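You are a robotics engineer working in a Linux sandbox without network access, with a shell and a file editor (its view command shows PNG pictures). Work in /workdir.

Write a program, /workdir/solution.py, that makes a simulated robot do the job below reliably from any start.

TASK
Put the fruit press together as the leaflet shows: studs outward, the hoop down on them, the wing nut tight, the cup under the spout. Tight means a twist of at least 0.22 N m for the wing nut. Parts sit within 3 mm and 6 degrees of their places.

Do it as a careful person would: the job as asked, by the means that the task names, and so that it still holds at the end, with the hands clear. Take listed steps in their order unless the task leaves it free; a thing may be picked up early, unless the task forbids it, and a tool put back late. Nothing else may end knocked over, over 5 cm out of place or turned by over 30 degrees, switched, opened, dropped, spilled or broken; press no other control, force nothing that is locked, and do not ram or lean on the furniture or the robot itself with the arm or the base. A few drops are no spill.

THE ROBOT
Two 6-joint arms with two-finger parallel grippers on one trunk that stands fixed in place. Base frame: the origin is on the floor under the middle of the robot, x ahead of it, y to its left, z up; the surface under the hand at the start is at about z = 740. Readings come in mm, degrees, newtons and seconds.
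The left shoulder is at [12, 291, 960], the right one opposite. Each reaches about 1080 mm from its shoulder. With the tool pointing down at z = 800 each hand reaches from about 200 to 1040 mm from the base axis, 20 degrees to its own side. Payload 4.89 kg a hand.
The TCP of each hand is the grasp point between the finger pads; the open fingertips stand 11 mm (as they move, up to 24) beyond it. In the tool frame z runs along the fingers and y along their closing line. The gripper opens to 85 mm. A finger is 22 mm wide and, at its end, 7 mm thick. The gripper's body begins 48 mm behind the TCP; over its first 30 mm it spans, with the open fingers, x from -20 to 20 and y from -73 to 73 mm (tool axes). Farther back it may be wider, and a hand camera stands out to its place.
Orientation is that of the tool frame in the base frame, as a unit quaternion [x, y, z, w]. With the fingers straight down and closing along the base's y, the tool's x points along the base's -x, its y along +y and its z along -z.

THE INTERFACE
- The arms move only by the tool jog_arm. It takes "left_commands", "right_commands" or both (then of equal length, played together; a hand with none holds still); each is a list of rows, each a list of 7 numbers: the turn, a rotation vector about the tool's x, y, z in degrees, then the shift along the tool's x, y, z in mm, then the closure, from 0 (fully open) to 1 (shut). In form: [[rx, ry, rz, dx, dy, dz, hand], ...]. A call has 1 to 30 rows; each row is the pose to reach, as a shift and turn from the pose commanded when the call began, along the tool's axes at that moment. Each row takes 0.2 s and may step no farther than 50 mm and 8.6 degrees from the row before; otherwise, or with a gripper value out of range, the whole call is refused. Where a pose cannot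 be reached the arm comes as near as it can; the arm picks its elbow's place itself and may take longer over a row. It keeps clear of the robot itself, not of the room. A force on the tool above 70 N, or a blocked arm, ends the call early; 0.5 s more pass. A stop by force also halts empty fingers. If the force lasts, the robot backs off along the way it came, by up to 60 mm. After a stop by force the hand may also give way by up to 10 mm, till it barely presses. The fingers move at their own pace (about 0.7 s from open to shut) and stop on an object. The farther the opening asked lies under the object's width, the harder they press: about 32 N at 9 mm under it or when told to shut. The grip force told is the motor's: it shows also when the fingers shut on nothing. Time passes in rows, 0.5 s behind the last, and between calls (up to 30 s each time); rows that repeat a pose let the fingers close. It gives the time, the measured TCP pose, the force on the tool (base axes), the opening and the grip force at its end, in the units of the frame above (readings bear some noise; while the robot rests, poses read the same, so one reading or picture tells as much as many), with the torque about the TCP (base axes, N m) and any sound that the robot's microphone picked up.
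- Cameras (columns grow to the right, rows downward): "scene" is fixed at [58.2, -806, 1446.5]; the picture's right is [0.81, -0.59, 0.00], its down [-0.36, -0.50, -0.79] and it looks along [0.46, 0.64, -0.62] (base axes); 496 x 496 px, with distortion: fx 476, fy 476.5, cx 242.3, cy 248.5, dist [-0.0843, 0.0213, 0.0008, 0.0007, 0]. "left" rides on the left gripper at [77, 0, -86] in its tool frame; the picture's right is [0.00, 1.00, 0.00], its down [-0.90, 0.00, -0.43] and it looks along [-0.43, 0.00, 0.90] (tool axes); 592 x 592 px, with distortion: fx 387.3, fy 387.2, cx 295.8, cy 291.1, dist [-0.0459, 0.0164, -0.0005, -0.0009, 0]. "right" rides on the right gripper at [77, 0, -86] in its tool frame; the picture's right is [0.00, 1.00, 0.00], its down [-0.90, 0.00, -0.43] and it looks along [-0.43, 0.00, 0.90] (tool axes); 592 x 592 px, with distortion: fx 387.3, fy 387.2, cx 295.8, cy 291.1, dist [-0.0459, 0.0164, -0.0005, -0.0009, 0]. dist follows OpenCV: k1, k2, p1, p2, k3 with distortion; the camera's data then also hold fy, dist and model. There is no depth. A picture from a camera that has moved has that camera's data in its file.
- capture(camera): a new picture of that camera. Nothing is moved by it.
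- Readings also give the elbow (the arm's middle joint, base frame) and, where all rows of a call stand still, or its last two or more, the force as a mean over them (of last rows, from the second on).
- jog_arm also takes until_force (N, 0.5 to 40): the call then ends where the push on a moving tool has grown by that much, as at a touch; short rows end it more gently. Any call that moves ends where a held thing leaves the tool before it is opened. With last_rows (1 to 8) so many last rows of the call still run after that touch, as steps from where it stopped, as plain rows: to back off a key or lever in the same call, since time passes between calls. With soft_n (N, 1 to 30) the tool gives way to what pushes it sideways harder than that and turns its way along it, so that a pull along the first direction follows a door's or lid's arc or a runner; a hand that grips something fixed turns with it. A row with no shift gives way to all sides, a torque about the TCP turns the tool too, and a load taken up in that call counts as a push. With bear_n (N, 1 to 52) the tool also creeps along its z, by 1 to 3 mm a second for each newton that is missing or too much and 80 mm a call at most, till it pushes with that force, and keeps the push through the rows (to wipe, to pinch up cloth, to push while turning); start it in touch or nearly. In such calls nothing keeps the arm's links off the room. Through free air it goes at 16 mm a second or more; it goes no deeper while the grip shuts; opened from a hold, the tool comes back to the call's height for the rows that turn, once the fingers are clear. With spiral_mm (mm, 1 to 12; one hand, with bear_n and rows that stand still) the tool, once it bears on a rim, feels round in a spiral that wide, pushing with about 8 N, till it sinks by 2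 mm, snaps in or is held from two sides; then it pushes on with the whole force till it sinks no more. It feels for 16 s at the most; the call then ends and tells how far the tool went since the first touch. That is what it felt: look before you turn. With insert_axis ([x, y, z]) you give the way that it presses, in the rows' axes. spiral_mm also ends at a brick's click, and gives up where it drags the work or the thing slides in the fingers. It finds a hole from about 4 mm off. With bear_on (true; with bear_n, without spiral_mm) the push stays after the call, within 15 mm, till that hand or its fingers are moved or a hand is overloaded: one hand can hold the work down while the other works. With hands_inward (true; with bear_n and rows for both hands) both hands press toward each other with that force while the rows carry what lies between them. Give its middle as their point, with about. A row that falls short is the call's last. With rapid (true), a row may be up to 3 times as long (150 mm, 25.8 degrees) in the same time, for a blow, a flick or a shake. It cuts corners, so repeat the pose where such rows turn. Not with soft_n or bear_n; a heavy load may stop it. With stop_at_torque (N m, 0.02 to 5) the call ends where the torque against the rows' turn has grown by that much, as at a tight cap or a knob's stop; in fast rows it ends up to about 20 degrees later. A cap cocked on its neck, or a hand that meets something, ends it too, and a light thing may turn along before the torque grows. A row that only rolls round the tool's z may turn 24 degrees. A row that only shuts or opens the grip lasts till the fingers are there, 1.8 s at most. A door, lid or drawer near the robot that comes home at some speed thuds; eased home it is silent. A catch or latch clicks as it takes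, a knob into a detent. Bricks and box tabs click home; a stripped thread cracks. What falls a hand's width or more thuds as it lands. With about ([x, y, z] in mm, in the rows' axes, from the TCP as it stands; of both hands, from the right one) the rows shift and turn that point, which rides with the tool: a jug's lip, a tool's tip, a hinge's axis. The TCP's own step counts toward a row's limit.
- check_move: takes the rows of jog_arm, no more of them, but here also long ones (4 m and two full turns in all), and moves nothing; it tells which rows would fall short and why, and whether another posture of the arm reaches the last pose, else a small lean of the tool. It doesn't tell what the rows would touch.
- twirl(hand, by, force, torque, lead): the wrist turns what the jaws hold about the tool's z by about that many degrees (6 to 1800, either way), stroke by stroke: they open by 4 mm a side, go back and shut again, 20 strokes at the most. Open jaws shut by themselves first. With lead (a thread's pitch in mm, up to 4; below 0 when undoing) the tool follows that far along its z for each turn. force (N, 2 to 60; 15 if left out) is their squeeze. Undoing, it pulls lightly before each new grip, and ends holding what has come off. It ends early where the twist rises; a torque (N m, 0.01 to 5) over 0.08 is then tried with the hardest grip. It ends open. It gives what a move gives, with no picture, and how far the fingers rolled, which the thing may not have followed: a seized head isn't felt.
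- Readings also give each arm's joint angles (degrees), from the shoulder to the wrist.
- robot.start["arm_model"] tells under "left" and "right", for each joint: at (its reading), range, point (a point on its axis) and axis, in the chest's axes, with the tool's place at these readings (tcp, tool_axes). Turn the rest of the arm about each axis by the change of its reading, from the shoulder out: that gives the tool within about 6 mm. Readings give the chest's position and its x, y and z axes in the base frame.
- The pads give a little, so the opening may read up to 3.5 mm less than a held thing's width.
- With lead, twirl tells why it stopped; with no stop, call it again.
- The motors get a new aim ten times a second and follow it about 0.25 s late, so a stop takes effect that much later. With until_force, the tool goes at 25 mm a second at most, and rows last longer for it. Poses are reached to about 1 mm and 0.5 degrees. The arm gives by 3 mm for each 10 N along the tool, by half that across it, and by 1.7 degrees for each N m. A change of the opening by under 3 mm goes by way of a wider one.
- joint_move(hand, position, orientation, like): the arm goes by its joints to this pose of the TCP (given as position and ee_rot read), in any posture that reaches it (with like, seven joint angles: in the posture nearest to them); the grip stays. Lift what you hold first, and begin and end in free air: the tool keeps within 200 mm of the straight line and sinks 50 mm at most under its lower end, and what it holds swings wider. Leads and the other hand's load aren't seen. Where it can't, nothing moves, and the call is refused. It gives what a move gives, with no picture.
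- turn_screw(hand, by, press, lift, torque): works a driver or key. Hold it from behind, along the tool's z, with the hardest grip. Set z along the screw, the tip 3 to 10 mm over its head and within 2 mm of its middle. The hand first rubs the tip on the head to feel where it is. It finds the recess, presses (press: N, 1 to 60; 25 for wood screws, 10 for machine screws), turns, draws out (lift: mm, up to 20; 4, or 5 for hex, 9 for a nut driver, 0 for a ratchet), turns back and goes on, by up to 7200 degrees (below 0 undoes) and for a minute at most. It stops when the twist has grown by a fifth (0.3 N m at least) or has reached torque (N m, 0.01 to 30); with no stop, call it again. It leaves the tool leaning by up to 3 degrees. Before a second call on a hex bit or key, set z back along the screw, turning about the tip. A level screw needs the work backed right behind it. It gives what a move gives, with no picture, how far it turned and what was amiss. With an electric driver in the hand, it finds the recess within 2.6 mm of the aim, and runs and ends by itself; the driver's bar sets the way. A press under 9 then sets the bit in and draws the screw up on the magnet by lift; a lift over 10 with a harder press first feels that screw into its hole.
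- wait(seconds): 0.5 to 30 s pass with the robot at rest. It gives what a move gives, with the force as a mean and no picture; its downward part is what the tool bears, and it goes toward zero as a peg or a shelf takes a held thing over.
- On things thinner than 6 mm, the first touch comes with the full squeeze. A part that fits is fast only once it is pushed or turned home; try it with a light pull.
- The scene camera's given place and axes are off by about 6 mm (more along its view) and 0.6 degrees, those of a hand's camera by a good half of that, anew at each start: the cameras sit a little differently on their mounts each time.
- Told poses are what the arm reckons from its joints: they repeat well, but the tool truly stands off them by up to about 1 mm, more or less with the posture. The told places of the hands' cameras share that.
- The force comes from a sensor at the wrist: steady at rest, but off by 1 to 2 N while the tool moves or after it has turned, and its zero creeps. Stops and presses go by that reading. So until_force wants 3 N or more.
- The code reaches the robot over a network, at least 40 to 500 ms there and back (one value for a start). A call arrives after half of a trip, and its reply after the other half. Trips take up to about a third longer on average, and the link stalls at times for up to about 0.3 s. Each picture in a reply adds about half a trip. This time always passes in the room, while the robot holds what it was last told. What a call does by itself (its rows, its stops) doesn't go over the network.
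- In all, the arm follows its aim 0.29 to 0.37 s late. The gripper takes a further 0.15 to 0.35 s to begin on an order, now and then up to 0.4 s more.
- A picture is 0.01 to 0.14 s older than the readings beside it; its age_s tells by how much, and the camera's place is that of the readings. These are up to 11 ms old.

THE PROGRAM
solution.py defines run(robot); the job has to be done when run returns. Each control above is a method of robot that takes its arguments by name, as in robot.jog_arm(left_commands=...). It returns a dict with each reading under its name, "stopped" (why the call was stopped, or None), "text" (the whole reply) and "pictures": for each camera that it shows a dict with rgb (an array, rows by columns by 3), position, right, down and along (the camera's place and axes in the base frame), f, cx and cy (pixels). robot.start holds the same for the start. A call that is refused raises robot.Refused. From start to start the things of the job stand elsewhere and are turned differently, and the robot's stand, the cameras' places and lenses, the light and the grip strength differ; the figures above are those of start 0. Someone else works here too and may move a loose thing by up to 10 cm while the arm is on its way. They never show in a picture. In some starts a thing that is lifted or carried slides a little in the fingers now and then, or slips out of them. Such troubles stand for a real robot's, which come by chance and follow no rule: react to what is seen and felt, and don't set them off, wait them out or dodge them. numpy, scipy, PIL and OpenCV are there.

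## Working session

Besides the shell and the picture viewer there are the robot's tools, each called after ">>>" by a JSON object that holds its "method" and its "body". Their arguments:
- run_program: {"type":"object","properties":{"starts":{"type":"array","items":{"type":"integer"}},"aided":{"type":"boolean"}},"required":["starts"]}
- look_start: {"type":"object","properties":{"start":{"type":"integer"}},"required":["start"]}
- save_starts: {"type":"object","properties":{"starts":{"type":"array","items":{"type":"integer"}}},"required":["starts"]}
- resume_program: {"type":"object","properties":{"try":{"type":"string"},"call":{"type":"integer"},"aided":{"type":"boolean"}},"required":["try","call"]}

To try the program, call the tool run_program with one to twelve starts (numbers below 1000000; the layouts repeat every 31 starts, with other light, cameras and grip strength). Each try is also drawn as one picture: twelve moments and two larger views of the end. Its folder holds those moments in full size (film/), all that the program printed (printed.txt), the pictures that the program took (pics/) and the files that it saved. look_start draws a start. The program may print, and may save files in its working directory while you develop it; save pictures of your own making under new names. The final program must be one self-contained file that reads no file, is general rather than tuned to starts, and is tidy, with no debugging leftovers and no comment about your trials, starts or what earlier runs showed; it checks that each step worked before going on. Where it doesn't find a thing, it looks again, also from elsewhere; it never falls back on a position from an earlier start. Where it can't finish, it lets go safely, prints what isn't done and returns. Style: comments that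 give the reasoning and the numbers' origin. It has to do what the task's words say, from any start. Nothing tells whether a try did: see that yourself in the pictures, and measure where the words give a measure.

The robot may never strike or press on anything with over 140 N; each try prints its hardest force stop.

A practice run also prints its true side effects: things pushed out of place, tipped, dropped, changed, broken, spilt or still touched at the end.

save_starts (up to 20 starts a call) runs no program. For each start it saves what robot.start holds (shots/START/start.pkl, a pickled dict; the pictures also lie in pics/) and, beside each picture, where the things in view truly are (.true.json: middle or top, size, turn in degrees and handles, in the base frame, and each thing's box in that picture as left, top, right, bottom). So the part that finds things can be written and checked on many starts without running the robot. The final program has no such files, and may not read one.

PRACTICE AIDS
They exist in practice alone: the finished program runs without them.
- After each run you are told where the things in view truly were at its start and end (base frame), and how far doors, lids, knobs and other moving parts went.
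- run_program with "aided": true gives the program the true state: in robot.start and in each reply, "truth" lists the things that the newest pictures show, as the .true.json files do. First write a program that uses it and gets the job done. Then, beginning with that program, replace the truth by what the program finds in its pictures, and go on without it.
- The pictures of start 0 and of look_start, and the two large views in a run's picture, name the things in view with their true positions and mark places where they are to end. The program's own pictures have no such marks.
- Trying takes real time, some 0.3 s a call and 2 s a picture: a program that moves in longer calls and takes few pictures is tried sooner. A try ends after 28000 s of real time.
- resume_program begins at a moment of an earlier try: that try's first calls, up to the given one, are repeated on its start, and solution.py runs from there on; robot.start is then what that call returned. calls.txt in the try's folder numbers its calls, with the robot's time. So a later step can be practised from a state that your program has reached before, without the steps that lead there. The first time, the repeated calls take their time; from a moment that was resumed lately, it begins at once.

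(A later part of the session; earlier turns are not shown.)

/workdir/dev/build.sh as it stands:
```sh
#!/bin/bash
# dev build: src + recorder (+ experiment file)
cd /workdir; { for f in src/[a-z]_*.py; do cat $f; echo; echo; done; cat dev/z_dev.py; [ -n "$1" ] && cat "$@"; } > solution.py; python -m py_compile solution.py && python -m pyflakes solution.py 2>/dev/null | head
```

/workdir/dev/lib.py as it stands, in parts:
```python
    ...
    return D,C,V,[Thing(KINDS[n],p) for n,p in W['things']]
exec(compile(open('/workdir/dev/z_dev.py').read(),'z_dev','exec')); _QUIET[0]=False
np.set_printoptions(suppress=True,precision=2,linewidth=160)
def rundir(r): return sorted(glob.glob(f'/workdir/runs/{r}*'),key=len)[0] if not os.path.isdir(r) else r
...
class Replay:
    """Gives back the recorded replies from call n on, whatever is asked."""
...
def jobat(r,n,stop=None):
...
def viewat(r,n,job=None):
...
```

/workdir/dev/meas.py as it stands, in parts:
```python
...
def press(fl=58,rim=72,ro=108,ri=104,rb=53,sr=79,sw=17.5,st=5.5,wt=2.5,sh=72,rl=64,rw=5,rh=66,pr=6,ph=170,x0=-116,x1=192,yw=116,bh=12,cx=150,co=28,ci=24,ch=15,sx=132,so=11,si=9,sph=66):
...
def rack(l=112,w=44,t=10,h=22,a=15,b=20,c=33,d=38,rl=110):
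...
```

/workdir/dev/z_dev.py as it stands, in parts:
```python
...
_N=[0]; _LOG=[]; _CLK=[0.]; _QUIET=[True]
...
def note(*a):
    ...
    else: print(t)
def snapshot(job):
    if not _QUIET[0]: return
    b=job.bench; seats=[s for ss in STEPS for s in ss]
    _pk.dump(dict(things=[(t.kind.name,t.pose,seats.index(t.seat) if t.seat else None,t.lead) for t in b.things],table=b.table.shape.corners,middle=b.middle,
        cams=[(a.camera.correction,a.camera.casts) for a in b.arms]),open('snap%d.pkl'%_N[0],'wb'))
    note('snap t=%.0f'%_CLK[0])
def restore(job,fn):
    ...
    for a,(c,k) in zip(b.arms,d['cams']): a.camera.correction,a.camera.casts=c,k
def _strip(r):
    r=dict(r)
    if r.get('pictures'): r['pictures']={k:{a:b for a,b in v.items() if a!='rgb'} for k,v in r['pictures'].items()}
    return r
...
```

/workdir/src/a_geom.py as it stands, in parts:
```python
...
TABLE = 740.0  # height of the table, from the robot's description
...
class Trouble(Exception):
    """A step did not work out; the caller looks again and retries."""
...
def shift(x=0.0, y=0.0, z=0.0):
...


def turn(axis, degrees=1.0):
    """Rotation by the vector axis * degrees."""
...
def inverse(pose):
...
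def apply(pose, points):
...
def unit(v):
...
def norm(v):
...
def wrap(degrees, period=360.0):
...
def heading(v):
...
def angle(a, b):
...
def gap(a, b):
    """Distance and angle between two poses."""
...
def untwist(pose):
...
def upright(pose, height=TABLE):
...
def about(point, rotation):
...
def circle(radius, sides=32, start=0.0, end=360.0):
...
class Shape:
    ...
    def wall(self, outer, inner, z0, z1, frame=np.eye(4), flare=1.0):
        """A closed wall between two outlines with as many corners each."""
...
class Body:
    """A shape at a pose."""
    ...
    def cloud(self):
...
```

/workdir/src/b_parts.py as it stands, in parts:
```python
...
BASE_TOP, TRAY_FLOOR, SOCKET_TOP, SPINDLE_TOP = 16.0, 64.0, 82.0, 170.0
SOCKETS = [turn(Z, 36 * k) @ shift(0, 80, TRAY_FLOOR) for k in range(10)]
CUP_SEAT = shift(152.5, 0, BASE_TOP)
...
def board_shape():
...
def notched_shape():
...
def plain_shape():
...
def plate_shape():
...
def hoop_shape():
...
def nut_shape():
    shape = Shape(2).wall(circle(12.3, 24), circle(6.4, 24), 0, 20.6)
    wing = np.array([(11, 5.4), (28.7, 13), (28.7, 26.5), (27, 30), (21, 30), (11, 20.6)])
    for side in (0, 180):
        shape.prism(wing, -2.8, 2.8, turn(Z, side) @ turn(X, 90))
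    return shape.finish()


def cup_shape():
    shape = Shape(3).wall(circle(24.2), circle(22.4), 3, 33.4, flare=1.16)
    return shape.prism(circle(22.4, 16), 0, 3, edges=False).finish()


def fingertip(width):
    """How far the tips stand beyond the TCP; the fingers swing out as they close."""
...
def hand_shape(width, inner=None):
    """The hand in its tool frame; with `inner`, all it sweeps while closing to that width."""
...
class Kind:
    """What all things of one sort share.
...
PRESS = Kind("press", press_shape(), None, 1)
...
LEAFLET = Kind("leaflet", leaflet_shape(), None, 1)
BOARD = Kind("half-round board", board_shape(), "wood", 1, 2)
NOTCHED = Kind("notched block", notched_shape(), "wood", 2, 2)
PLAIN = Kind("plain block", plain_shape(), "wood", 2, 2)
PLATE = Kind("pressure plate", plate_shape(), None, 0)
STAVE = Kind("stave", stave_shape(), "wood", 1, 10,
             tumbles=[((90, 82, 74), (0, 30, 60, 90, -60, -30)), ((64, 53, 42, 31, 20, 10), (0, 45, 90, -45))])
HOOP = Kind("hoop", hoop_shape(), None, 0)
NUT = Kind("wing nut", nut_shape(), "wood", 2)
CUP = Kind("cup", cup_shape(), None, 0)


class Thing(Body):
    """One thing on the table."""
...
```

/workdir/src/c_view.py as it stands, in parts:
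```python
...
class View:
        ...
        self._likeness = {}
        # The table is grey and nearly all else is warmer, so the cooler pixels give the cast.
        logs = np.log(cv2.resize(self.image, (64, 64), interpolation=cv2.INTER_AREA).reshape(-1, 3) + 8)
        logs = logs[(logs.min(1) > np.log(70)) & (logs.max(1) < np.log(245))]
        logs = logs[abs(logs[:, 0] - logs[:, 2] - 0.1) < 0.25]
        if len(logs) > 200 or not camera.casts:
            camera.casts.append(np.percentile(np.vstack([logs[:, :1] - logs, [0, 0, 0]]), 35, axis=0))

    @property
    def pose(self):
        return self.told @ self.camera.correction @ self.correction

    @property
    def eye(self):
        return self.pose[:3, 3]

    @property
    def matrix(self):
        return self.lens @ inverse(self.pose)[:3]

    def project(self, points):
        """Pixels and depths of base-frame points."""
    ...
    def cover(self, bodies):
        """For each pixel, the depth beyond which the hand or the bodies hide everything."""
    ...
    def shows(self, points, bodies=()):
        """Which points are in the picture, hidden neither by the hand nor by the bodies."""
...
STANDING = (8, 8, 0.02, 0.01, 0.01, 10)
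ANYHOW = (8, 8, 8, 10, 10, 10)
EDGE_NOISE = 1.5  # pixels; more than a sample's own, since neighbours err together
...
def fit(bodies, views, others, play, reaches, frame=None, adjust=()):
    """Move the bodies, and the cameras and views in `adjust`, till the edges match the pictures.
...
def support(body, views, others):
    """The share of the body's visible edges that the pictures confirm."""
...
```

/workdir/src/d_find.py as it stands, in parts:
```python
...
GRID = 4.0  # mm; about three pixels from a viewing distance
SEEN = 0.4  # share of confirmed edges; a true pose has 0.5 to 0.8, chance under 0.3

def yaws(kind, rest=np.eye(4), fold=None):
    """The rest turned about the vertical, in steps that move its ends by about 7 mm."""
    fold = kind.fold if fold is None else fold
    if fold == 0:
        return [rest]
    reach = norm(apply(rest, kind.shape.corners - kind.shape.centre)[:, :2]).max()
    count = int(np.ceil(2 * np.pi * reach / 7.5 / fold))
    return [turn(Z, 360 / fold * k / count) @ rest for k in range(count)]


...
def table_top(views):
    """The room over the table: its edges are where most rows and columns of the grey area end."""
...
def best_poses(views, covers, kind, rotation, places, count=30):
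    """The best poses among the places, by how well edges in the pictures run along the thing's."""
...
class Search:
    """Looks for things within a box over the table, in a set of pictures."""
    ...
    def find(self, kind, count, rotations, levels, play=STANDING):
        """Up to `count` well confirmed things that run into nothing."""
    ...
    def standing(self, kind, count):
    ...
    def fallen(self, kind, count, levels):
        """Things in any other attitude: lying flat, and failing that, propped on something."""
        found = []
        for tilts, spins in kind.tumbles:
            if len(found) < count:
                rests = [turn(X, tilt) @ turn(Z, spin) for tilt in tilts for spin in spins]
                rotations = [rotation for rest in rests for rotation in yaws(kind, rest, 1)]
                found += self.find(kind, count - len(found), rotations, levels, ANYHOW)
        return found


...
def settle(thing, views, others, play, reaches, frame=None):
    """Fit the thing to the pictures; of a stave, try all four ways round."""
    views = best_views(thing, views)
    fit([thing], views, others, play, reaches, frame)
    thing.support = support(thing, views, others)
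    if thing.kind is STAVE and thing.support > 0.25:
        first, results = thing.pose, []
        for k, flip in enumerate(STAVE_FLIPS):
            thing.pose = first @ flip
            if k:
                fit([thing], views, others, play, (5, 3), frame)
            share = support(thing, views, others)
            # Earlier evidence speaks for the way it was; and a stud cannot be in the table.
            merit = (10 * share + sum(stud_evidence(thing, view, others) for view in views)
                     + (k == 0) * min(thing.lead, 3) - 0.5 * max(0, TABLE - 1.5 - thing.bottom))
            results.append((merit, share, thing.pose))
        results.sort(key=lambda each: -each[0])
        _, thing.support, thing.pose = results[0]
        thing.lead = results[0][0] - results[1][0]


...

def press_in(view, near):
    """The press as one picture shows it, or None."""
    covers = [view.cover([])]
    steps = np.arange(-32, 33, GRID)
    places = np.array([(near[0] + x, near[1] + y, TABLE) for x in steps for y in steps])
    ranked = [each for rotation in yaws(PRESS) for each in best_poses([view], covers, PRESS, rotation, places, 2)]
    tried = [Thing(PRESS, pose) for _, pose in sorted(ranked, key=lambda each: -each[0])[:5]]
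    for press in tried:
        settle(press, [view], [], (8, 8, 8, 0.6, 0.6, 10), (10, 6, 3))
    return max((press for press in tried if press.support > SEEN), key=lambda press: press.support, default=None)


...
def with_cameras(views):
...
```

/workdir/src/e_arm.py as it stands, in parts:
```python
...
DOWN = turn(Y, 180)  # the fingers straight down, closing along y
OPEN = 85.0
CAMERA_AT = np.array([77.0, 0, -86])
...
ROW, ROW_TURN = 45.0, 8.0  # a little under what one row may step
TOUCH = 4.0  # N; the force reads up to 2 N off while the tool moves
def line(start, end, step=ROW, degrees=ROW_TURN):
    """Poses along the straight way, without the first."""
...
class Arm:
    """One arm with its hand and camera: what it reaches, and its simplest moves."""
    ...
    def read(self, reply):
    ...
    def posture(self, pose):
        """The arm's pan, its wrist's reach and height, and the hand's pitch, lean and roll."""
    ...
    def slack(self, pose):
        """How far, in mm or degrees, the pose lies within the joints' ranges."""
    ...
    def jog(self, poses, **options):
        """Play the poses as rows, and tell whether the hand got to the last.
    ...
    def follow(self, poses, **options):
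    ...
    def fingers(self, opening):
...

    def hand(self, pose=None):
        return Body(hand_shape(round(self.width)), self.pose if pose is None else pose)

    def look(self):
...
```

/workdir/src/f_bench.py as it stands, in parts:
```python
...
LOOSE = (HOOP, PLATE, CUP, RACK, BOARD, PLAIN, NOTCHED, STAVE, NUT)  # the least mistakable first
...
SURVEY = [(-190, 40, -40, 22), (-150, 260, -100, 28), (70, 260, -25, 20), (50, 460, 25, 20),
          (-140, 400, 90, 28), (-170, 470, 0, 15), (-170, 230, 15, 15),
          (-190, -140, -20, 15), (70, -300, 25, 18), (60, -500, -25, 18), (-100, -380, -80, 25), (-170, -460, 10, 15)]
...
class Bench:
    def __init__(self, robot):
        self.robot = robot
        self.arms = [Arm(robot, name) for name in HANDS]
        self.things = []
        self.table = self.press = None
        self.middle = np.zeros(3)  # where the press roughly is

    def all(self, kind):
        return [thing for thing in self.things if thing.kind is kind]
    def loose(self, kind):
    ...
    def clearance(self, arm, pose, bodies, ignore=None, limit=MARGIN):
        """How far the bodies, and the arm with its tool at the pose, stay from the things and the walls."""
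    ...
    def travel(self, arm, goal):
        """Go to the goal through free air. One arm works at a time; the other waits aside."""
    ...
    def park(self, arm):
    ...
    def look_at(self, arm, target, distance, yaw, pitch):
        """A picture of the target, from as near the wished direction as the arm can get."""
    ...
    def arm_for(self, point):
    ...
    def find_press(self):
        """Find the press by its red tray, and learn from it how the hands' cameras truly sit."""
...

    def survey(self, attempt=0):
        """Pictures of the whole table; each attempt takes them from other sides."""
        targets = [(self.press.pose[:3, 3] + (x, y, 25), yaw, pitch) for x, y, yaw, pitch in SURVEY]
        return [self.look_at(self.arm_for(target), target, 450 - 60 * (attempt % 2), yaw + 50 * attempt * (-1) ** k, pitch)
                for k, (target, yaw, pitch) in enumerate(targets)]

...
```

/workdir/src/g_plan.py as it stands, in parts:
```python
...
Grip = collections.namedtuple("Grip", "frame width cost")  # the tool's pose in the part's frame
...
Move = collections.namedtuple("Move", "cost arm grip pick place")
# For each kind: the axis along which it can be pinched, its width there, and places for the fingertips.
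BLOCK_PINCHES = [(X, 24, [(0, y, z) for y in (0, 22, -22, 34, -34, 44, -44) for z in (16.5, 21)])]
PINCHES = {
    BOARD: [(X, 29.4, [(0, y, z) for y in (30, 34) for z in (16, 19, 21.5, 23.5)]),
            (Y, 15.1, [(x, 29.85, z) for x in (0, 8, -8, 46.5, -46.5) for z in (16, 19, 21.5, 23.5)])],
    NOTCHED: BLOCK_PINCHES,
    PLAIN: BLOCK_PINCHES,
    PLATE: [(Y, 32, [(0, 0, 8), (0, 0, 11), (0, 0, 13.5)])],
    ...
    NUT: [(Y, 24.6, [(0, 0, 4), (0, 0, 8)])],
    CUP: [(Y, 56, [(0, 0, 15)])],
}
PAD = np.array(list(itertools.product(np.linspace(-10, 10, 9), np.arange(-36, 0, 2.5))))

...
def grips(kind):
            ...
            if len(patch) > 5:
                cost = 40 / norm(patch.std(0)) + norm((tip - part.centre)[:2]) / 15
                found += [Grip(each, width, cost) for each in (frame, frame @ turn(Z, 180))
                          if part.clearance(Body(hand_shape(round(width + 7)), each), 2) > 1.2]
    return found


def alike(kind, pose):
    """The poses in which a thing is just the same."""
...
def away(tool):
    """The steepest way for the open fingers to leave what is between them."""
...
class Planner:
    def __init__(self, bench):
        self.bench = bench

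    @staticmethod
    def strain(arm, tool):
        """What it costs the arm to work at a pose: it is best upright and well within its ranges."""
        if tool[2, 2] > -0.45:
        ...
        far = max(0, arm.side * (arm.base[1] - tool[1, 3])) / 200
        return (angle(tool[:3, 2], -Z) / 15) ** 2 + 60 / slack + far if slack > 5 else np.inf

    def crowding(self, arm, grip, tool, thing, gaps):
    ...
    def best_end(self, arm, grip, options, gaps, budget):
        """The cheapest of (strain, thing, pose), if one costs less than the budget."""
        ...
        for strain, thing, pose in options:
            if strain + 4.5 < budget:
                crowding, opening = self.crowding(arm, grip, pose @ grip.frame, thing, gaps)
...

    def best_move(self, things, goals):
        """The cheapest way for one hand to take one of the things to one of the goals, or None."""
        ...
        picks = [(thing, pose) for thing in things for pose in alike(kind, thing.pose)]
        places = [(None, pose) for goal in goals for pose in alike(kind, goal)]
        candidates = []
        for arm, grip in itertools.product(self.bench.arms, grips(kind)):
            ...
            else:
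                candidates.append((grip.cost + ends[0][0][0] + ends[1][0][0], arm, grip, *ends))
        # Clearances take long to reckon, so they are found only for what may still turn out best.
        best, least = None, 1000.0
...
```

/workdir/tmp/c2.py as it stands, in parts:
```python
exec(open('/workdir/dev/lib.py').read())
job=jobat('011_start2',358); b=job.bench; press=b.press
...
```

View /workdir/tmp/a.png

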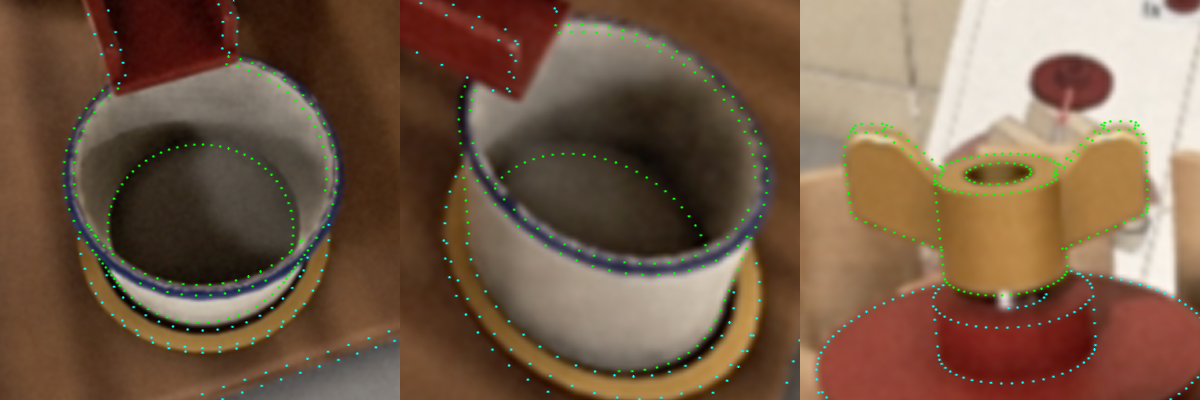

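```bash
cd /workdir
python - <<'E'
p='/workdir/src/b_parts.py'; s=open(p).read()
s=s.replace("(28.7, 26.5), (27, 30), (21, 30)","(28.7, 26), (26.5, 29), (21, 29)")
s=s.replace("wall(circle(24.2), circle(22.4), 3, 33.4, flare=1.16)","wall(circle(24), circle(22.3), 3, 33.4, flare=1.145)")
s=s.replace('''BOARD = Kind("half-round board", board_shape(), "wood", 1, 2)
NOTCHED = Kind("notched block", notched_shape(), "wood", 2, 2)
PLAIN = Kind("plain block", plain_shape(), "wood", 2, 2)
PLATE = Kind("pressure plate", plate_shape(), None, 0)
''','''AROUND = range(0, 360, 45)
BOARD = Kind("half-round board", board_shape(), "wood", 1, 2,
             [((0, 90, 160, 180, 200), (0,)), ((12, 25, 40, 60, 120, 140, 155, 168), AROUND)])
NOTCHED = Kind("notched block", notched_shape(), "wood", 2, 2,
               [((0, 90, 180), (0, 90)), ((12, 25, 40, 60, 120, 140, 155, 168), (0, 90)), ((90,), (30, 50, 65, 78, 102, 115, 130, 150))])
PLAIN = Kind("plain block", plain_shape(), "wood", 2, 2,
             [((0, 90), (0, 90)), ((12, 25, 40, 60), (0, 90)), ((90,), (30, 50, 65, 78))])
PLATE = Kind("pressure plate", plate_shape(), None, 0, 1, [((0, 180), (0,)), ((15, 30, 50, 70, 110, 130, 153), (0,))])
''').replace('''             tumbles=[((90, 82''','''             [((90, 82''').replace('''HOOP = Kind("hoop", hoop_shape(), None, 0)
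NUT = Kind("wing nut", nut_shape(), "wood", 2)
CUP = Kind("cup", cup_shape(), None, 0)
''','''HOOP = Kind("hoop", hoop_shape(), None, 0, 1, [((0, 6, 12), (0,)), ((20, 28, 36, 45, 55, 65), (0,))])
NUT = Kind("wing nut", nut_shape(), "wood", 2, 1, [((0, 90, 180), (0, 20, -20)), ((25, 50, 115), (0, 90))])
CUP = Kind("cup", cup_shape(), None, 0, 1, [((0, 84, 180), (0,)), ((20, 40, 60, 110, 160), (0,))])
''')
open(p,'w').write(s)

p='/workdir/src/d_find.py'; s=open(p).read()
a=s.index('def press_in'); b=s.index('    for press in tried:')
s=s[:a]+'''def press_poses(views, near, reach):
    """The likeliest poses of the press within reach of a point."""
    covers = [view.cover([]) for view in views]
    steps = np.arange(-reach, reach + 1, GRID)
    places = np.array([(near[0] + x, near[1] + y, TABLE) for x in steps for y in steps])
    ranked = [each for rotation in yaws(PRESS) for each in best_poses(views, covers, PRESS, rotation, places, 2)]
    return [pose for _, pose in sorted(ranked, key=lambda each: -each[0])[:5]]


def press_in(view, near):
    """The press as one picture shows it, or None."""
    tried = [Thing(PRESS, pose) for pose in press_poses([view], near, 32)]
'''+s[b:]
s=s.replace("rotations = [rotation for rest in rests for rotation in yaws(kind, rest, 1)]","rotations = [rotation for rest in rests for rotation in yaws(kind, rest)]")
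s=s.replace('''def yaws(kind, rest=np.eye(4), fold=None):''','''def yaws(kind, rest=np.eye(4)):''').replace("    fold = kind.fold if fold is None else fold\n","    fold = kind.fold if abs(rest[2, 2]) > 0.999 else 1\n")
s=s.replace("    if thing.kind is STAVE and thing.support > 0.25:","    if thing.kind in (PLAIN, HOOP) and thing.pose[2, 2] < 0:  # these are the same either way up\n        thing.pose = thing.pose @ about(thing.shape.centre, turn(Y, 180))\n    if thing.kind is STAVE and thing.support > 0.25:")
open(p,'w').write(s)

p='/workdir/src/f_bench.py'; s=open(p).read()
s=s[:s.index('    def survey(self')]+'''    def move_press(self, pose):
        change = pose @ inverse(self.press.pose)
        for thing in self.things:
            if thing.seat or thing is self.press:
                thing.pose = change @ thing.pose

    def sight_press(self, views):
        """Fit the press to the pictures, and tell whether they show it. The fit takes up the arm's own error too."""
        seen = Thing(PRESS, upright(self.press.pose))
        others = [thing for thing in self.things if thing is not self.press]
        fit([seen], views, others, (4, 4, 0.7, 0.12, 0.12, 3), (8, 4, 3))
        share = support(seen, views, others)
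        note("  press", untwist(inverse(self.press.pose) @ seen.pose), share)
        if share > SEEN:
            self.move_press(seen.pose)
        return share > SEEN

    def follow_press(self):
        """Find the press again after it has been moved."""
        views, before = self.look_around(self.press.centre, 430), self.press.pose
        for pose in [before] + press_poses(views, before[:3, 3], 130):
            self.move_press(pose)
            if self.sight_press(views):
                return
        self.move_press(before)

    def look_around(self, point, distance):
        """Three pictures of a point, from other sides each time."""
        arm = self.arm_for(point)
        self.rounds += 1
        first = wrap(25 * self.rounds, 70)
        return [self.look_at(arm, point, distance, first + arm.side * yaw, pitch) for yaw, pitch in ((-80, 35), (0, 15), (80, 35))]

    def survey(self):
        """Pictures of the whole table, from other sides each time."""
        views = []
        for k, (x, y, yaw, pitch) in enumerate(SURVEY):
            target = self.press.pose[:3, 3] + (x, y, 25)
            yaw += wrap(50 * self.surveys, 170) * (-1) ** k
            views.append(self.look_at(self.arm_for(target), target, 450 - 70 * (self.surveys % 2), yaw, pitch))
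        self.surveys += 1
        return views

    def explore(self):
        views = self.find_press() + self.survey()
        fit([self.press], views, [], STANDING, (6, 4, 3), adjust=with_cameras(views))
        self.table = table_top(views)
        # The leaflet stands behind the press and faces the robot.
        spindle = self.press.pose[:3, 3]
        behind = Search(views, self.things, spindle + (100, -240, 0), spindle + (320, 240, 0), self.table)
        self.things += behind.find(LEAFLET, 1, [turn(Z, yaw) for yaw in np.arange(-24, 24.1, 1.5)], [TABLE])
        self.gather(views, spindle, 900)
        kit = [thing for thing in self.things if thing.kind is not LEAFLET]
        fit(kit, views, kit, STANDING, (4, 3), adjust=with_cameras(views))
        if self.missing():
            self.gather(views + self.survey(), spindle, 900)

    def missing(self):
        return [(kind, kind.count - len(self.all(kind))) for kind in LOOSE if kind.count > len(self.all(kind))]

    def gather(self, views, point, reach):
        """Search the pictures, within reach of a point, for the things that are missing."""
        corners = self.table.shape.corners[:, :2]
        low = np.maximum(point[:2] - reach, corners.min(0) - 24)
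        high = np.minimum(point[:2] + reach, corners.max(0))
        search = Search(views, self.things, (*low, TABLE + 2), (*np.maximum(low, high), TABLE + 200), self.table)
        n = len(self.things)
        for kind, count in self.missing():
            self.things += search.standing(kind, count)
        for kind, count in self.missing():
            self.things += search.fallen(kind, count, (TABLE, TABLE + 10))
        note("gather", [(t.kind.name, t.centre.round(), t.pose[2, :3].round(2), round(float(t.support), 2)) for t in self.things[n:] if n > 5 or t.pose[2, 2] < 0.99], "missing", [(k.name, c) for k, c in self.missing()])

    def in_sight(self, thing, view):
        """Whether the picture must show the thing well, if it is where it is thought to be."""
        points = thing.cloud[::len(thing.shape.cloud) // 30]
        return (norm(view.eye - thing.centre) < 600
                and view.shows(points, [other for other in self.things if other is not thing]).mean() > 0.6)

    def verify(self, views):
        """Fit the loose things that two pictures must show, and forget those that are gone."""
        for thing in [thing for kind in LOOSE for thing in self.loose(kind)]:
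            good = [view for view in views if self.in_sight(thing, view)]
            if len(good) > 1:
                settle(thing, good, self.things, STANDING if thing.stands else ANYHOW, (8, 4, 3))
                if thing.support < SEEN:
                    note("gone", thing.kind.name, thing.centre, thing.support)
                    self.things.remove(thing)

    def take_stock(self, point, distance=340):
        """Look again around a point: at what is known there, and for what is missing."""
        views = self.look_around(point, distance)
        self.verify(views)
        if self.missing():
            self.gather(views, point, 240)

    def take_stock_of_all(self):
        views = self.look_around(self.press.centre, 380) + self.survey()
        self.verify(views)
        self.gather(views, self.press.centre, 900)
'''
s=s.replace("""        self.middle = np.zeros(3)  # where the press roughly is
""","""        self.middle = np.zeros(3)  # where the press roughly is
        self.rounds = self.surveys = 0
""")
open(p,'w').write(s)
p='/workdir/src/b_parts.py'; s=open(p).read()
s+='''
    @property
    def stands(self):
        """Whether it is upright on the table or in the rack."""
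        return self.pose[2, 2] > 0.9995 and min(abs(self.pose[2, 3] - TABLE - level) for level in (0, 10)) < 1
'''
open(p,'w').write(s)

p='/workdir/src/g_plan.py'; s=open(p).read()
s=s.replace("CUP: [(Y, 56, [(0, 0, 15)])]","CUP: [(Y, 54.5, [(0, 0, 15)])]")
s=s.replace("""                cost = 40 / norm(patch.std(0)) + norm((tip - part.centre)[:2]) / 15
""","""                lever = abs((tip - part.centre) @ axis) / (np.ptp(patch @ frame[2, [0, 2]]) + 1)
                cost = 40 / norm(patch.std(0)) + norm((tip - part.centre)[:2]) / 15 + lever ** 2 / 3
""")
s=s.replace("""        return (angle(tool[:3, 2], -Z) / 15) ** 2 + 60 / slack + far if slack > 5 else np.inf
""","""        slant = (angle(tool[:3, 2], -Z) / 15) ** 2 + (angle(tool[:3, :3] @ CAMERA_AT, Z) / 50) ** 3
        return slant + 60 / slack + far if slack > 5 else np.inf
""").replace("it is best upright and well within its ranges","it is best upright, looking down, and well within its ranges")
s=s.replace("""        self.bench = bench
""","""        self.bench = bench
        self.failures = collections.Counter()  # by arm and grip, so that a retry goes another way
""")
s=s.replace("""        places = [(None, pose) for goal in goals for pose in alike(kind, goal)]
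""","""        places = [(things[0] if len(things) == 1 else None, pose) for goal in goals for pose in alike(kind, goal)]
""")
a=s.index("            else:\n                candidates.append"); 
s=s[:a]+'''            else:
                own = grip.cost + 12 * self.failures[arm, id(grip)]
                candidates.append((own + ends[0][0][0] + ends[1][0][0], own, arm, grip, *ends))
        # Clearances take long to reckon, so they are found only for what may still turn out best.
        best, least = None, 1000.0
        for bound, own, arm, grip, place_options, pick_options in sorted(candidates, key=lambda each: each[0]):
            if bound + 2 * UNCROWDED > least:
                break
            place = self.best_end(arm, grip, place_options, (4, 2), least - own - pick_options[0][0] - UNCROWDED)
            pick = place and self.best_end(arm, grip, pick_options, (10, 4.5), least - own - place.cost)
            if pick:
                least = own + pick.cost + place.cost
                best = Move(least, arm, grip, pick, place)
        return best

    def free_spots(self, thing, count=4):
        """Places on the table with room for the thing and a slanted hand, near the press but apart."""
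        bench = self.bench
        low, high = bench.table.shape.corners.min(0), bench.table.shape.corners.max(0)
        edge = thing.shape.radius + 30
        spots = np.array([(x, y, TABLE) for x in np.arange(low[0] + edge, bench.press.pose[0, 3] + 150, 25)
                          for y in np.arange(low[1] + 200, high[1] - 200, 25)])
        taken = np.vstack([other.cloud[::5, :2] for other in bench.things if other is not thing])
        room = np.array([norm(taken - spot[:2]).min() for spot in spots]) - thing.shape.radius
        merit = np.where(room > 15, 5 * np.minimum(room, 70) - norm(spots - bench.press.pose[:3, 3] + 100 * X), -np.inf)
        found = []
        while len(found) < count and merit.max() > -np.inf:
            found.append(spots[merit.argmax()])
            merit[norm(spots - found[-1]) < 150] = -np.inf
        return found

    def move_aside(self, thing):
        """A move that puts the thing on a free spot, as nearly upright as a grip allows, or None."""
        spots = self.free_spots(thing)
        for rest in RESTS.get(thing.kind, [np.eye(4)]):
            rest = shift(*-apply(rest, thing.shape.centre)[:2], -Body(thing.shape, rest).bottom) @ rest
            turns = range(0, 360 // thing.kind.fold, 30) if thing.kind.fold else (0,)
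            move = self.best_move([thing], [shift(*spot) @ turn(Z, yaw) @ rest for spot in spots for yaw in turns])
            if move:
                return move
        return None
'''
s=s.replace("            if strain + 4.5 < budget:","            if strain + UNCROWDED < budget:")
s=s.replace("PAD = np.array(","""# Attitudes to put a part down in, the best first: from each, one move leads to one before it.
RESTS = {STAVE: [np.eye(4), turn(X, 90), turn(Y, 90)], NOTCHED: [np.eye(4), turn(X, 90)], PLAIN: [np.eye(4), turn(X, 90)]}
UNCROWDED = 4.5  # the least that Planner.crowding gives
PAD = np.array(""")
s=s.replace("for z in (16.5, 21)])]\n","for z in (16.5, 21)]),\n                 (Z, 34, [(x, y, 17) for x in (0, 4, -4) for y in (42, -42)])]\n")
open(p,'w').write(s)

p='/workdir/src/e_arm.py'; s=open(p).read()
s=s.replace("""    def hand(self, pose=None):""","""    @property
    def gripping(self):
        return self.width > self.opening + 1.2

    def hand(self, pose=None):""")
open(p,'w').write(s)
E
cat > src/h_job.py <<'E'
# --------------------------------------------------------------------------
# The job
# --------------------------------------------------------------------------

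class Seat:
    """Where a part belongs, in the press's frame.

    `rim` is how far above its seat the part can first catch on something,
    `stop` how far above it the hand's way down ends, and `aside` is where it
    comes down, in its own axes, to pass the spindle or the spout.
    """

    def __init__(self, kind, pose, rim, stop=0.0, aside=(0, 0)):
        self.kind, self.pose, self.rim, self.stop, self.aside = kind, pose, rim, stop, aside


# The leaflet's steps, in its order.
STEPS = [
    [Seat(BOARD, turn(Z, yaw) @ shift(0, 0.5, TRAY_FLOOR), 18, aside=(0, 12)) for yaw in (0, 180)],
    [Seat(NOTCHED, shift(x, 0, 78), 14, aside=(x / 5, 0)) for x in (-28, 28)],
    [Seat(PLAIN, turn(Z, 90) @ shift(x, 0, 104), 8, aside=(x / 5, 0)) for x in (28, -28)],
    [Seat(PLATE, shift(z=138), SPINDLE_TOP - 138)],
    [Seat(STAVE, socket, SOCKET_TOP - TRAY_FLOOR) for socket in SOCKETS],
    # Only a finger's corner fits between two staves; past their bevels the hoop slides down by itself.
    [Seat(HOOP, shift(z=130), 32, stop=24.5)],
    [Seat(NUT, shift(z=156), SPINDLE_TOP - 156, stop=10.6)],  # there its thread meets the spindle's
    [Seat(CUP, CUP_SEAT, 4.5, aside=(22, 0))],
]
# How far a held part may be off, in the tool's axes: flat pads let it slide and turn only in their plane.
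HELD = (1.2, 0.8, 0.5, 0.3, 1.0, 0.4)
SLID = (5, 1.0, 5, 0.6, 6.0, 0.6)
SAGGING = (3, 1.0, 3, 4.0, 4.0, 3.0)  # the hoop's weight prises the fingers a little apart
# Where to try when a part catches on a rim; the tightest fit leaves 0.6 mm a side.
PECKS = [(0, 0), (1, 0), (-1, 0), (0, 1), (0, -1), (1, 1), (-1, -1), (1, -1), (-1, 1), (2, 0), (-2, 0)]
PITCH = 2.5  # of the spindle's thread
TIGHT = 0.32  # N m; the task asks for 0.22, and the reading is good to about 0.03
TRIES = 7


class Job:
    def __init__(self, robot):
        self.robot = robot
        self.bench = Bench(robot)
        self.planner = Planner(self.bench)
        self.move = None  # the one under way
        self.focus = None  # where things may have changed if it fails

    # ---- taking a part

    def approach(self, move):
        """Look at the part from just above; tell whether it lies as the move was planned for."""
        bench, arm, thing = self.bench, move.arm, move.pick.thing
        thing.pose, self.focus = move.pick.pose, thing.centre
        tool = thing.pose @ move.grip.frame
        arm.opening = OPEN
        bench.travel(arm, shift(*55 * away(tool)) @ tool)
        view = arm.look()
        settle(thing, [view], bench.things, STANDING if thing.kind.fold else ROUND, (10, 4, 3))
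        note("pick", arm.name, thing.kind.name, move.grip.width, "tilt %.0f" % angle(tool[:3, 2], -Z), (thing.pose - move.pick.pose)[:2, 3], thing.support, thing.lead)
        if thing.support < SEEN:
            bench.things.remove(thing)
            raise Trouble(f"the {thing.kind.name} is not where it was")
        for other in [other for kind in LOOSE for other in bench.loose(kind)]:
            if other is not thing and norm(other.centre - thing.centre) < 200 and bench.in_sight(other, view):
                seen = Thing(other.kind, other.pose)
                fit([seen], [view], bench.things[:0], STANDING, (6, 3))
                note("  other", other.kind.name, support(seen, [view], [t for t in bench.things if t is not other]), gap(seen.pose, other.pose)[0])
        distance, turned = gap(thing.pose @ move.grip.frame, tool)
        return distance < 3 and turned < 5

    def grasp(self, arm, thing, grip, opening):
        tool = thing.pose @ grip.frame
        arm.fingers(opening)
        arm.move(shift(*28 * away(tool)) @ tool, 15)
        arm.move(tool, 4, until_force=TOUCH)
        arm.fingers(grip.width - 10)  # the hardest grip
        note("  width", arm.width, grip.width)
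        if not arm.gripping or not -4 < arm.width - grip.width < 2:
            arm.fingers(opening)
            raise Trouble(f"the fingers missed the {thing.kind.name}")

    def pick(self, move):
        arm, thing = move.arm, move.pick.thing
        self.grasp(arm, thing, move.grip, move.pick.opening)
        # The closing fingers centre the part between them.
        off = apply(inverse(arm.pose), (thing.pose @ move.grip.frame)[:3, 3])
        arm.load, arm.hold = thing, shift(off[0], 0, off[2]) @ inverse(move.grip.frame)
        arm.move(shift(z=20) @ arm.pose, 7)

    def sight_load(self, arm, view):
        """See how the part sits in the hand; it counts as slid only if that fits clearly better."""
        thing, things, fits = arm.load, self.bench.things, []
        for play, reaches, favour in ((HELD, (6, 4, 3), 0.05), (SAGGING if thing.kind is HOOP else SLID, (24, 10, 4, 3), 0)):
            thing.pose = arm.pose @ arm.hold
            fit([thing], [view], things, play, reaches, arm.pose @ shift(z=15))
            fits.append((support(thing, [view], things) + favour, thing.pose))
        note("  load", *[x for s, p in fits for x in (untwist(shift(z=-15) @ inverse(arm.pose) @ p @ inverse(arm.hold) @ shift(z=15)), s)])
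        share, thing.pose = max(fits, key=lambda each: each[0])
        if share < SEEN:
            raise Trouble(f"the {thing.kind.name} has shifted in the hand")
        arm.hold = inverse(arm.pose) @ thing.pose

    # ---- putting it down

    def release(self, arm, opening):
        arm.load = None
        arm.fingers(opening)
        arm.move(shift(*50 * away(arm.pose)) @ arm.pose, 12)
        arm.fingers(OPEN)

    def set_down(self, arm, end, look=True):
        """Put the load down at one end of its move, feeling for what bears it."""
        self.bench.travel(arm, shift(z=25) @ end.pose @ inverse(arm.hold))
        if look:
            self.sight_load(arm, arm.look())
        self.focus = arm.load.centre
        tool = end.pose @ inverse(arm.hold)
        arm.move(shift(z=15) @ tool, 5)
        arm.jog(line(arm.pose, shift(z=-4) @ tool, 1.3), until_force=TOUCH)
        arm.load.pose = end.pose
        self.release(arm, end.opening)

    def lower(self, arm, seat, tool):
        """Lower the load into its seat, trying around if it catches; tell whether it went in."""
        if any(seat.aside):
            arm.move(tool(*seat.aside, seat.rim + 3), 5)
        for x, y in PECKS:
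            if seat.kind is not CUP:  # coming from above twice takes up the joints' play
                arm.follow(line(arm.pose, tool(x, y, seat.rim + 9), 5) + [tool(x, y, seat.rim + 5)])
            arm.move(tool(x, y, seat.rim + 2.5), 5)
            # Short rows keep the push under 10 N, though the stop comes a row late.
            step = max(1.3, (seat.rim - seat.stop + 5) / 20)
            arm.jog(line(arm.pose, tool(x, y, seat.stop - 2.5), step), until_force=TOUCH)
            height = arm.pose[2, 3] - tool(x, y, seat.stop)[2, 3]
            note("  peck", x, y, (arm.pose - tool(x, y, seat.stop))[:3, 3], bool(arm.stopped))
            if not arm.gripping:
                raise Trouble(f"the {seat.kind.name} has left the hand")
            if height < (1.7 if seat.kind is NUT else 3.5):
                return True
            arm.move(shift(z=3) @ arm.pose)
        return False

    def insert(self, move, seat, spin):
        """Take the load to its seat, turned by `spin` about its own axis, and keep hold of it."""
        bench, arm = self.bench, move.arm

        def tool(x, y, z):
            return bench.press.pose @ seat.pose @ shift(x, y, z) @ spin @ inverse(arm.hold)

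        bench.travel(arm, tool(*seat.aside, seat.rim + 18))
        self.focus = arm.load.centre
        for _ in range(2):
            view = arm.look()
            if not bench.sight_press([view]):
                self.focus = None
                raise Trouble("the press is not where it was")
            self.sight_load(arm, view)
            if self.lower(arm, seat, tool):
                return
            arm.move(tool(*seat.aside, seat.rim + 3), 5)
            arm.move(tool(*seat.aside, seat.rim + 12), 5)
        raise Trouble(f"the {seat.kind.name} does not go in")

    def sits(self, thing, seat):
        """Whether the thing is well within the task's 3 mm and 6 degrees of the seat."""
        off = inverse(self.bench.press.pose @ seat.pose) @ thing.pose
        spin = wrap(heading(off[:, 0]), 360 / thing.kind.fold) if thing.kind.fold and thing.kind is not NUT else 0
        centre = thing.shape.centre
        return norm(apply(off, centre) - centre) < 2.3 and np.hypot(angle(off[:3, 2], Z), spin) < 4.5

    def check(self, arm, thing, seat):
        bench, view = self.bench, arm.look()
        off = inverse(bench.press.pose @ seat.pose) @ thing.pose
        bench.sight_press([view])
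        goal = thing.pose = bench.press.pose @ seat.pose @ turn(Z, heading(off[:, 0]))
        thing.lead = min(thing.lead, 1)
        settle(thing, [view], bench.things, (0.3, 0.3, 3, 0.5, 0.5, 20) if thing.kind is NUT else (2, 2, 0.5, 1, 1, 3), (8, 4, 3))
        note("  sits", untwist(inverse(goal) @ thing.pose), thing.support, thing.lead)
        if thing.support < SEEN or not self.sits(thing, seat):
            raise Trouble(f"the {thing.kind.name} does not sit right")
        thing.seat = seat

    # ---- the wing nut

    def stroke(self, arm, nut, pose, frame):
        """The tool's poses that screw the nut on from its pose, as far as the arm can follow."""
        poses = []
        for k in range(45):
            tool = pose @ shift(z=-PITCH * k * ROW_TURN / 360) @ turn(Z, -k * ROW_TURN) @ frame
            if min(arm.slack(tool), arm.slack(shift(z=50) @ tool)) < 3:
                break
            if k % 3 == 0 and self.bench.clearance(arm, tool, [Body(hand_shape(45, 25), tool)], nut, 3) < 3:
                break
            poses.append(tool)
        return poses[1:]

    def twist(self, arm, rows):
        """Turn the held nut by so many rows, and tell whether it has become tight."""
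        nut, frame = arm.pose @ inverse(self.move.grip.frame), self.move.grip.frame
        start = arm.torque[2]
        poses = [nut @ shift(z=-PITCH * k * ROW_TURN / 360) @ turn(Z, -k * ROW_TURN) @ frame for k in range(1, rows + 1)]
        done = arm.jog(poses, stop_at_torque=0.12)
        note("  stroke", rows, done, arm.torque[2] - start, arm.force, arm.stopped, arm.posture(arm.pose)[5])
        if not done:
            # It has met the plate: go on in small steps, reading the torque at rest.
            for _ in range(40):
                step = arm.pose @ inverse(frame) @ turn(Z, -3) @ frame
                if arm.torque[2] - start > TIGHT + 0.04 or arm.slack(step) < 0:
                    break
                arm.follow([step])
                note("    tq", arm.torque[2] - start, arm.posture(arm.pose)[5])
        held = arm.torque[2]
        arm.fingers(45)
        # The sensor's zero shifts as the wrist turns, so the true torque is what goes when the fingers open.
        torque = held - arm.torque[2]
        note("  torque", torque)
        self.release(arm, 45)
        return torque > TIGHT - 0.04

    def screw_on(self, move, seat):
        bench, arm, nut = self.bench, move.arm, move.pick.thing
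        top = bench.press.pose @ seat.pose @ shift(z=seat.stop)
        rows, yaw = max((len(self.stroke(arm, nut, top @ turn(Z, yaw), move.grip.frame)), yaw) for yaw in range(0, 360, 15))
        self.insert(move, seat, turn(Z, yaw))
        arm.move(shift(z=-1.5) @ arm.pose)  # about 5 N, so that the thread takes
        arm.load = None
        for _ in range(30):
            before = arm.pose
            tight = self.twist(arm, rows)
            nut.pose = shift(z=-50) @ arm.pose @ inverse(before) @ nut.pose
            if tight:
                return
            view = arm.look()
            off = inverse(bench.press.pose @ seat.pose) @ nut.pose
            bench.sight_press([view])
            goal = nut.pose = bench.press.pose @ seat.pose @ shift(z=off[2, 3]) @ turn(Z, heading(off[:, 0]))
            settle(nut, [view], bench.things, (0.3, 0.3, 3, 0.5, 0.5, 20), (10, 4, 3))
            note("  nut", off[2, 3], untwist(inverse(goal) @ nut.pose), nut.support)
            if nut.support < SEEN:
                raise Trouble("the wing nut has left the spindle")
            off = inverse(bench.press.pose @ seat.pose) @ nut.pose
            nut.pose = bench.press.pose @ seat.pose @ shift(z=max(0, off[2, 3])) @ turn(Z, heading(off[:, 0]))
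            # The hub is round, so the fingers may take it up to 25 degrees askew of the wings.
            options = [Grip(turn(Z, yaw + skew) @ shift(z=8) @ turn(Y, tilt) @ DOWN @ shift(z=-fingertip(24.6)), 24.6,
                            abs(skew) / 6 + abs(tilt) / 4)
                       for yaw in (0, 180) for skew in (0, 25, -25) for tilt in (0, 12, -12, 25, -25)]
            lengths = [len(self.stroke(arm, nut, nut.pose, grip.frame)) for grip in options]
            rows, grip = max(zip(lengths, options), key=lambda each: (each[0] > 2, each[0] - each[1].cost))
            self.move = move._replace(grip=grip)
            bench.travel(arm, shift(z=50) @ nut.pose @ grip.frame)
            self.grasp(arm, nut, grip, 45)
        raise Trouble("the wing nut does not get tight")

    # ---- the steps

    def choose(self, seat):
        """The next move toward filling the seat, and whether it ends there."""
        bench, planner = self.bench, self.planner
        goal = bench.press.pose @ seat.pose @ shift(z=seat.stop)
        parts = bench.loose(seat.kind)
        # Whatever has fallen on the press is in the way, so it goes first.
        strays = [thing for kind in LOOSE for thing in bench.loose(kind)
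                  if kind in PINCHES and norm((thing.centre - bench.press.pose[:3, 3])[:2]) < 115]
        if strays:
            parts = [max(strays, key=lambda thing: thing.centre[2])]
        if parts and parts[0].kind is seat.kind:
            goals = [goal @ turn(Z, yaw) for yaw in (range(0, 180, 20) if seat.kind is NUT else (0,))]
            move = planner.best_move(parts, goals)
            if move:
                return move, True
        return next(filter(None, map(planner.move_aside, parts)), None), False

    def fill(self, seat):
        """One try at a seat. It may end early, with a part better known or better placed."""
        bench = self.bench
        for thing in bench.loose(seat.kind):
            if seat.kind is not NUT and self.sits(thing, seat):
                thing.seat = seat
                return
        self.move, direct = move, _ = self.choose(seat)
        if move is None:
            note("no move", seat.kind.name)
            bench.take_stock_of_all()
            return
        arm, thing = move.arm, move.pick.thing
        if not thing.studied and (not thing.stands or thing.kind is STAVE and thing.lead < 0.5):
            thing.studied = True
            bench.take_stock(thing.centre, 230)
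            note("studied", thing.centre, thing.pose[2, :3] * 10, thing.support, thing.lead)
        elif self.approach(move):
            self.pick(move)
            if not direct:
                note("  aside", move.place.pose[:3, 3], move.place.pose[2, :3])
                self.set_down(arm, move.place)
                return
            if seat.kind is NUT:
                self.screw_on(move, seat)
            else:
                spin = inverse(bench.press.pose @ seat.pose) @ move.place.pose
                self.insert(move, seat, turn(Z, heading(spin[:, 0])))
                self.release(arm, move.place.opening)
            self.check(arm, thing, seat)

    def recover(self):
        """After a trouble: empty the hands, and see how things lie now."""
        bench = self.bench
        for arm in bench.arms:
            if arm.load and arm.gripping:
                self.set_down(arm, self.move.pick, look=False)
            elif arm.load:
                # It fell somewhere behind the hand, which went on while the fingers closed.
                back = self.move.pick.pose[:3, 3] - arm.pose[:3, 3]
                self.focus = np.r_[arm.pose[:2, 3] + unit(back[:2]) * min(norm(back[:2]), 80), TABLE + 40]
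                bench.things.remove(arm.load)
                arm.load = None
            elif arm.opening < OPEN:
                self.release(arm, arm.width + 8 * arm.gripping)
        if self.focus is None:
            bench.follow_press()
        else:
            bench.take_stock(self.focus)

    def install(self, seat):
        """Try till the seat is filled; tell whether it is."""
        troubled, tries = False, 0.0
        while not self.filled(seat) and tries < TRIES:
            try:
                if troubled:
                    self.recover()
                    troubled = False
                snapshot(self)
                self.fill(seat)
                tries += 0.5
            except (Trouble, self.robot.Refused) as trouble:
                print(f"Trying again: {trouble}.")
                note("TROUBLE", trouble)
                troubled, tries = True, tries + 1
                if self.move:
                    self.planner.failures[self.move.arm, id(self.move.grip)] += 1
        return self.filled(seat)

    def filled(self, seat):
        return any(thing.seat is seat for thing in self.bench.things)

    def work(self):
        bench = self.bench
        if not bench.things:
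            bench.explore()
        for seats in STEPS:
            # The farthest first: it leaves the hand least choice.
            for seat in sorted(seats, key=lambda seat: -apply(bench.press.pose @ seat.pose, seat.kind.shape.centre)[0]):
                if not self.install(seat):
                    return
        snapshot(self)
        bench.look_at(bench.arms[1], bench.press.pose[:3, 3] + [0, -50, 100], 290, 30, 55)


def run(robot):
    job = Job(robot)
    job.work()
    for arm in job.bench.arms:
        job.bench.park(arm)
    undone = [seat.kind.name for seats in STEPS for seat in seats if not job.filled(seat)]
    print("Not in place: " + ", ".join(undone) if undone else "The press is put together.")
E
sed -i 's/^ANYHOW = (8, 8, 8, 10, 10, 10)/ROUND = (8, 8, 0.02, 0.01, 0.01, 0.01)\nANYHOW = (8, 8, 8, 10, 10, 10)/' src/c_view.py
sed -i 's/^        self.seat = None .*/&\n        self.studied = False  # whether it has been looked at closely/' src/b_parts.py
python - <<'E'
p='/workdir/dev/z_dev.py'; s=open(p).read()
s=s.replace("def snapshot(job):\n    if not _QUIET[0]: return\n","def snapshot(job,name='snap'):\n    if not _QUIET[0]: return\n    _JOB[:]=[job]\n")
s=s.replace("cams=[(a.camera.correction,a.camera.casts) for a in b.arms]),open('snap%d.pkl'%_N[0],'wb'))\n    note(","cams=[(a.camera.correction,a.camera.casts) for a in b.arms],arms=[(a.bias,a.pictures,a.hold,b.things.index(a.load) if a.load in b.things else None,a.opening) for a in b.arms]),open(name+'%d.pkl'%_N[0],'wb'))\n    if name=='snap': note(")
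s=s.replace("def _strip(r):","""    for a,(bi,n,h,l,o) in zip(b.arms,d.get('arms',[])):
        a.pose=shift(*bi-a.bias)@a.pose; a.bias,a.pictures,a.hold,a.load,a.opening=bi,n,h,None if l is None else b.things[l],o
_JOB=[]; _look=Arm.look
def _look2(s):
    v=_look(s)
    if _JOB and _QUIET[0]: _os.makedirs('at',exist_ok=True); snapshot(_JOB[0],'at/')
    return v
Arm.look=_look2
def _strip(r):""")
open(p,'w').write(s)
p='/workdir/dev/lib.py'; s=open(p).read()
s+='''def at(r,n):
    """job, arm, view at picture n"""
    job=Job(Replay(r,n)); restore(job,rundir(r)+'/at/%d.pkl'%n); v=viewat(r,n,job)
    return job,[a for a in job.bench.arms if a.camera is v.camera][0],v
'''
open(p,'w').write(s)
E
cat > dev/x3.py <<'E'
def experiment(robot):
    job=Job(robot); restore(job,'/workdir/runs/011_start2/snap358.pkl')
    job.work()
E
dev/build.sh dev/x3.py; cat > tmp/h2.py <<'E'
exec(open('/workdir/dev/lib.py').read())
job=jobat('011_start2',358); b=job.bench
for st in STEPS[5:]:
    t0=time.time(); m,d=job.choose(st[0]); T0=m.pick.pose@m.grip.frame
    print(m.cost,d,m.arm.name,apply(m.grip.frame,fingertip(m.grip.width)*Z),angle(T0[:3,2],-Z),angle(T0[:3,:3]@CAMERA_AT,Z),time.time()-t0)
    if st[0].kind is NUT:
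        top=b.press.pose@st[0].pose@shift(z=10.6); t0=time.time()
        print([len(job.stroke(m.arm,m.pick.thing,top@turn(Z,y),m.grip.frame)) for y in range(0,360,15)],time.time()-t0)
t0=time.time(); print(job.planner.move_aside(b.all(CUP)[0]).place.pose,time.time()-t0)
E
python tmp/h2.py
```

```text
62.47141341347455 True left [ 7.8 89.1 10.3] 30.004587572822523 11.835050824321652 3.1053521633148193
25.573579147482327 True left [0. 0. 4.] 0.00022836170854024758 41.83964904705348 0.878154993057251
[35, 37, 38, 40, 0, 0, 1, 3, 5, 7, 8, 10, 12, 14, 16, 18, 20, 22, 23, 25, 27, 29, 31, 33] 0.22977852821350098
26.422195402652545 True right [ 0.  0. 15.] 0.00010375721124380836 41.83959174221739 1.1555471420288086
[[   0.59   -0.81    0.    649.16]
 [   0.81    0.59    0.   -300.  ]
 [   0.      0.      1.    740.  ]
 [   0.      0.      0.      1.  ]] 0.27427148818969727
```

```bash
cd /workdir; sed -i 's|lever \*\* 2 / 3|lever ** 2 / 1.5|' src/g_plan.py; python tmp/h2.py | head -1; dev/build.sh dev/x3.py
```

```text
81.39522127325185 True left [ 7.8 89.1 10.3] 30.004587572822523 11.835050824321652 3.0606634616851807
```

>>> {"method": "resume_program", "body": {"try": "011_start2", "call": 358}}

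```text
start 2: the program ran to its end; ended at 1859 s after 495 calls; force stops 0; side effects: none; picture: runs/016_start2/film.png
truly, at the start (base frame, mm): press base middle [613.0, -26.0, 825.0], turned -94.0 degrees; basket stave middle [437.0, 459.0, 789.0], turned -7.0 degrees; basket stave middle [498.0, 331.0, 789.0], turned -46.0 degrees; basket stave middle [320.0, 223.0, 789.0], turned 87.0 degrees; basket stave middle [564.0, 430.0, 789.0], turned 18.0 degrees; basket stave middle [369.0, -162.0, 789.0], turned -8.0 degrees; basket stave middle [509.0, 441.0, 789.0], turned -98.0 degrees; basket stave middle [464.0, 418.0, 789.0], turned 155.0 degrees; basket stave middle [340.0, 167.0, 789.0], turned -162.0 degrees; basket stave middle [515.0, 238.0, 789.0], turned 129.0 degrees; basket stave middle [513.0, 190.0, 789.0], turned 151.0 degrees; iron hoop middle [645.0, 261.0, 748.0], turned -176.0 degrees; half round board middle [388.0, -380.0, 754.0], turned -90.0 degrees; notched block middle [689.0, -261.0, 757.0], turned -135.0 degrees; plain block middle [612.0, -409.0, 757.0], turned 100.0 degrees; half round board middle [479.0, -480.0, 754.0], turned 78.0 degrees
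truly, at the end (base frame, mm): press base middle [613.0, -26.0, 825.0], turned -94.0 degrees; basket stave middle [585.0, -67.0, 853.0], turned -22.0 degrees; basket stave middle [551.0, 63.0, 853.0], turned -129.0 degrees; basket stave middle [679.0, -43.0, 853.0], turned 50.0 degrees; basket stave middle [636.0, -71.0, 853.0], turned 15.0 degrees; basket stave middle [699.0, 5.0, 853.0], turned 86.0 degrees; basket stave middle [595.0, 91.0, 853.0], turned -165.0 degrees; basket stave middle [646.0, 88.0, 853.0], turned 158.0 degrees; basket stave middle [685.0, 55.0, 853.0], turned 122.0 degrees; basket stave middle [544.0, -34.0, 853.0], turned -58.0 degrees; basket stave middle [532.0, 15.0, 853.0], turned -92.0 degrees; iron hoop middle [615.0, 10.0, 878.0], turned 24.0 degrees; half round board middle [654.0, 8.0, 818.0], turned -93.0 degrees; notched block middle [614.0, -17.0, 835.0], turned -93.0 degrees; plain block middle [587.0, 10.0, 861.0], turned 179.0 degrees; half round board middle [576.0, 12.0, 818.0], turned 88.0 degrees
Trying again: the wing nut does not sit right.
Trying again: the left arm stopped short: stopped in row 4 (left hand): the held thing left the tool; the commanded pose is now the measured one.
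```

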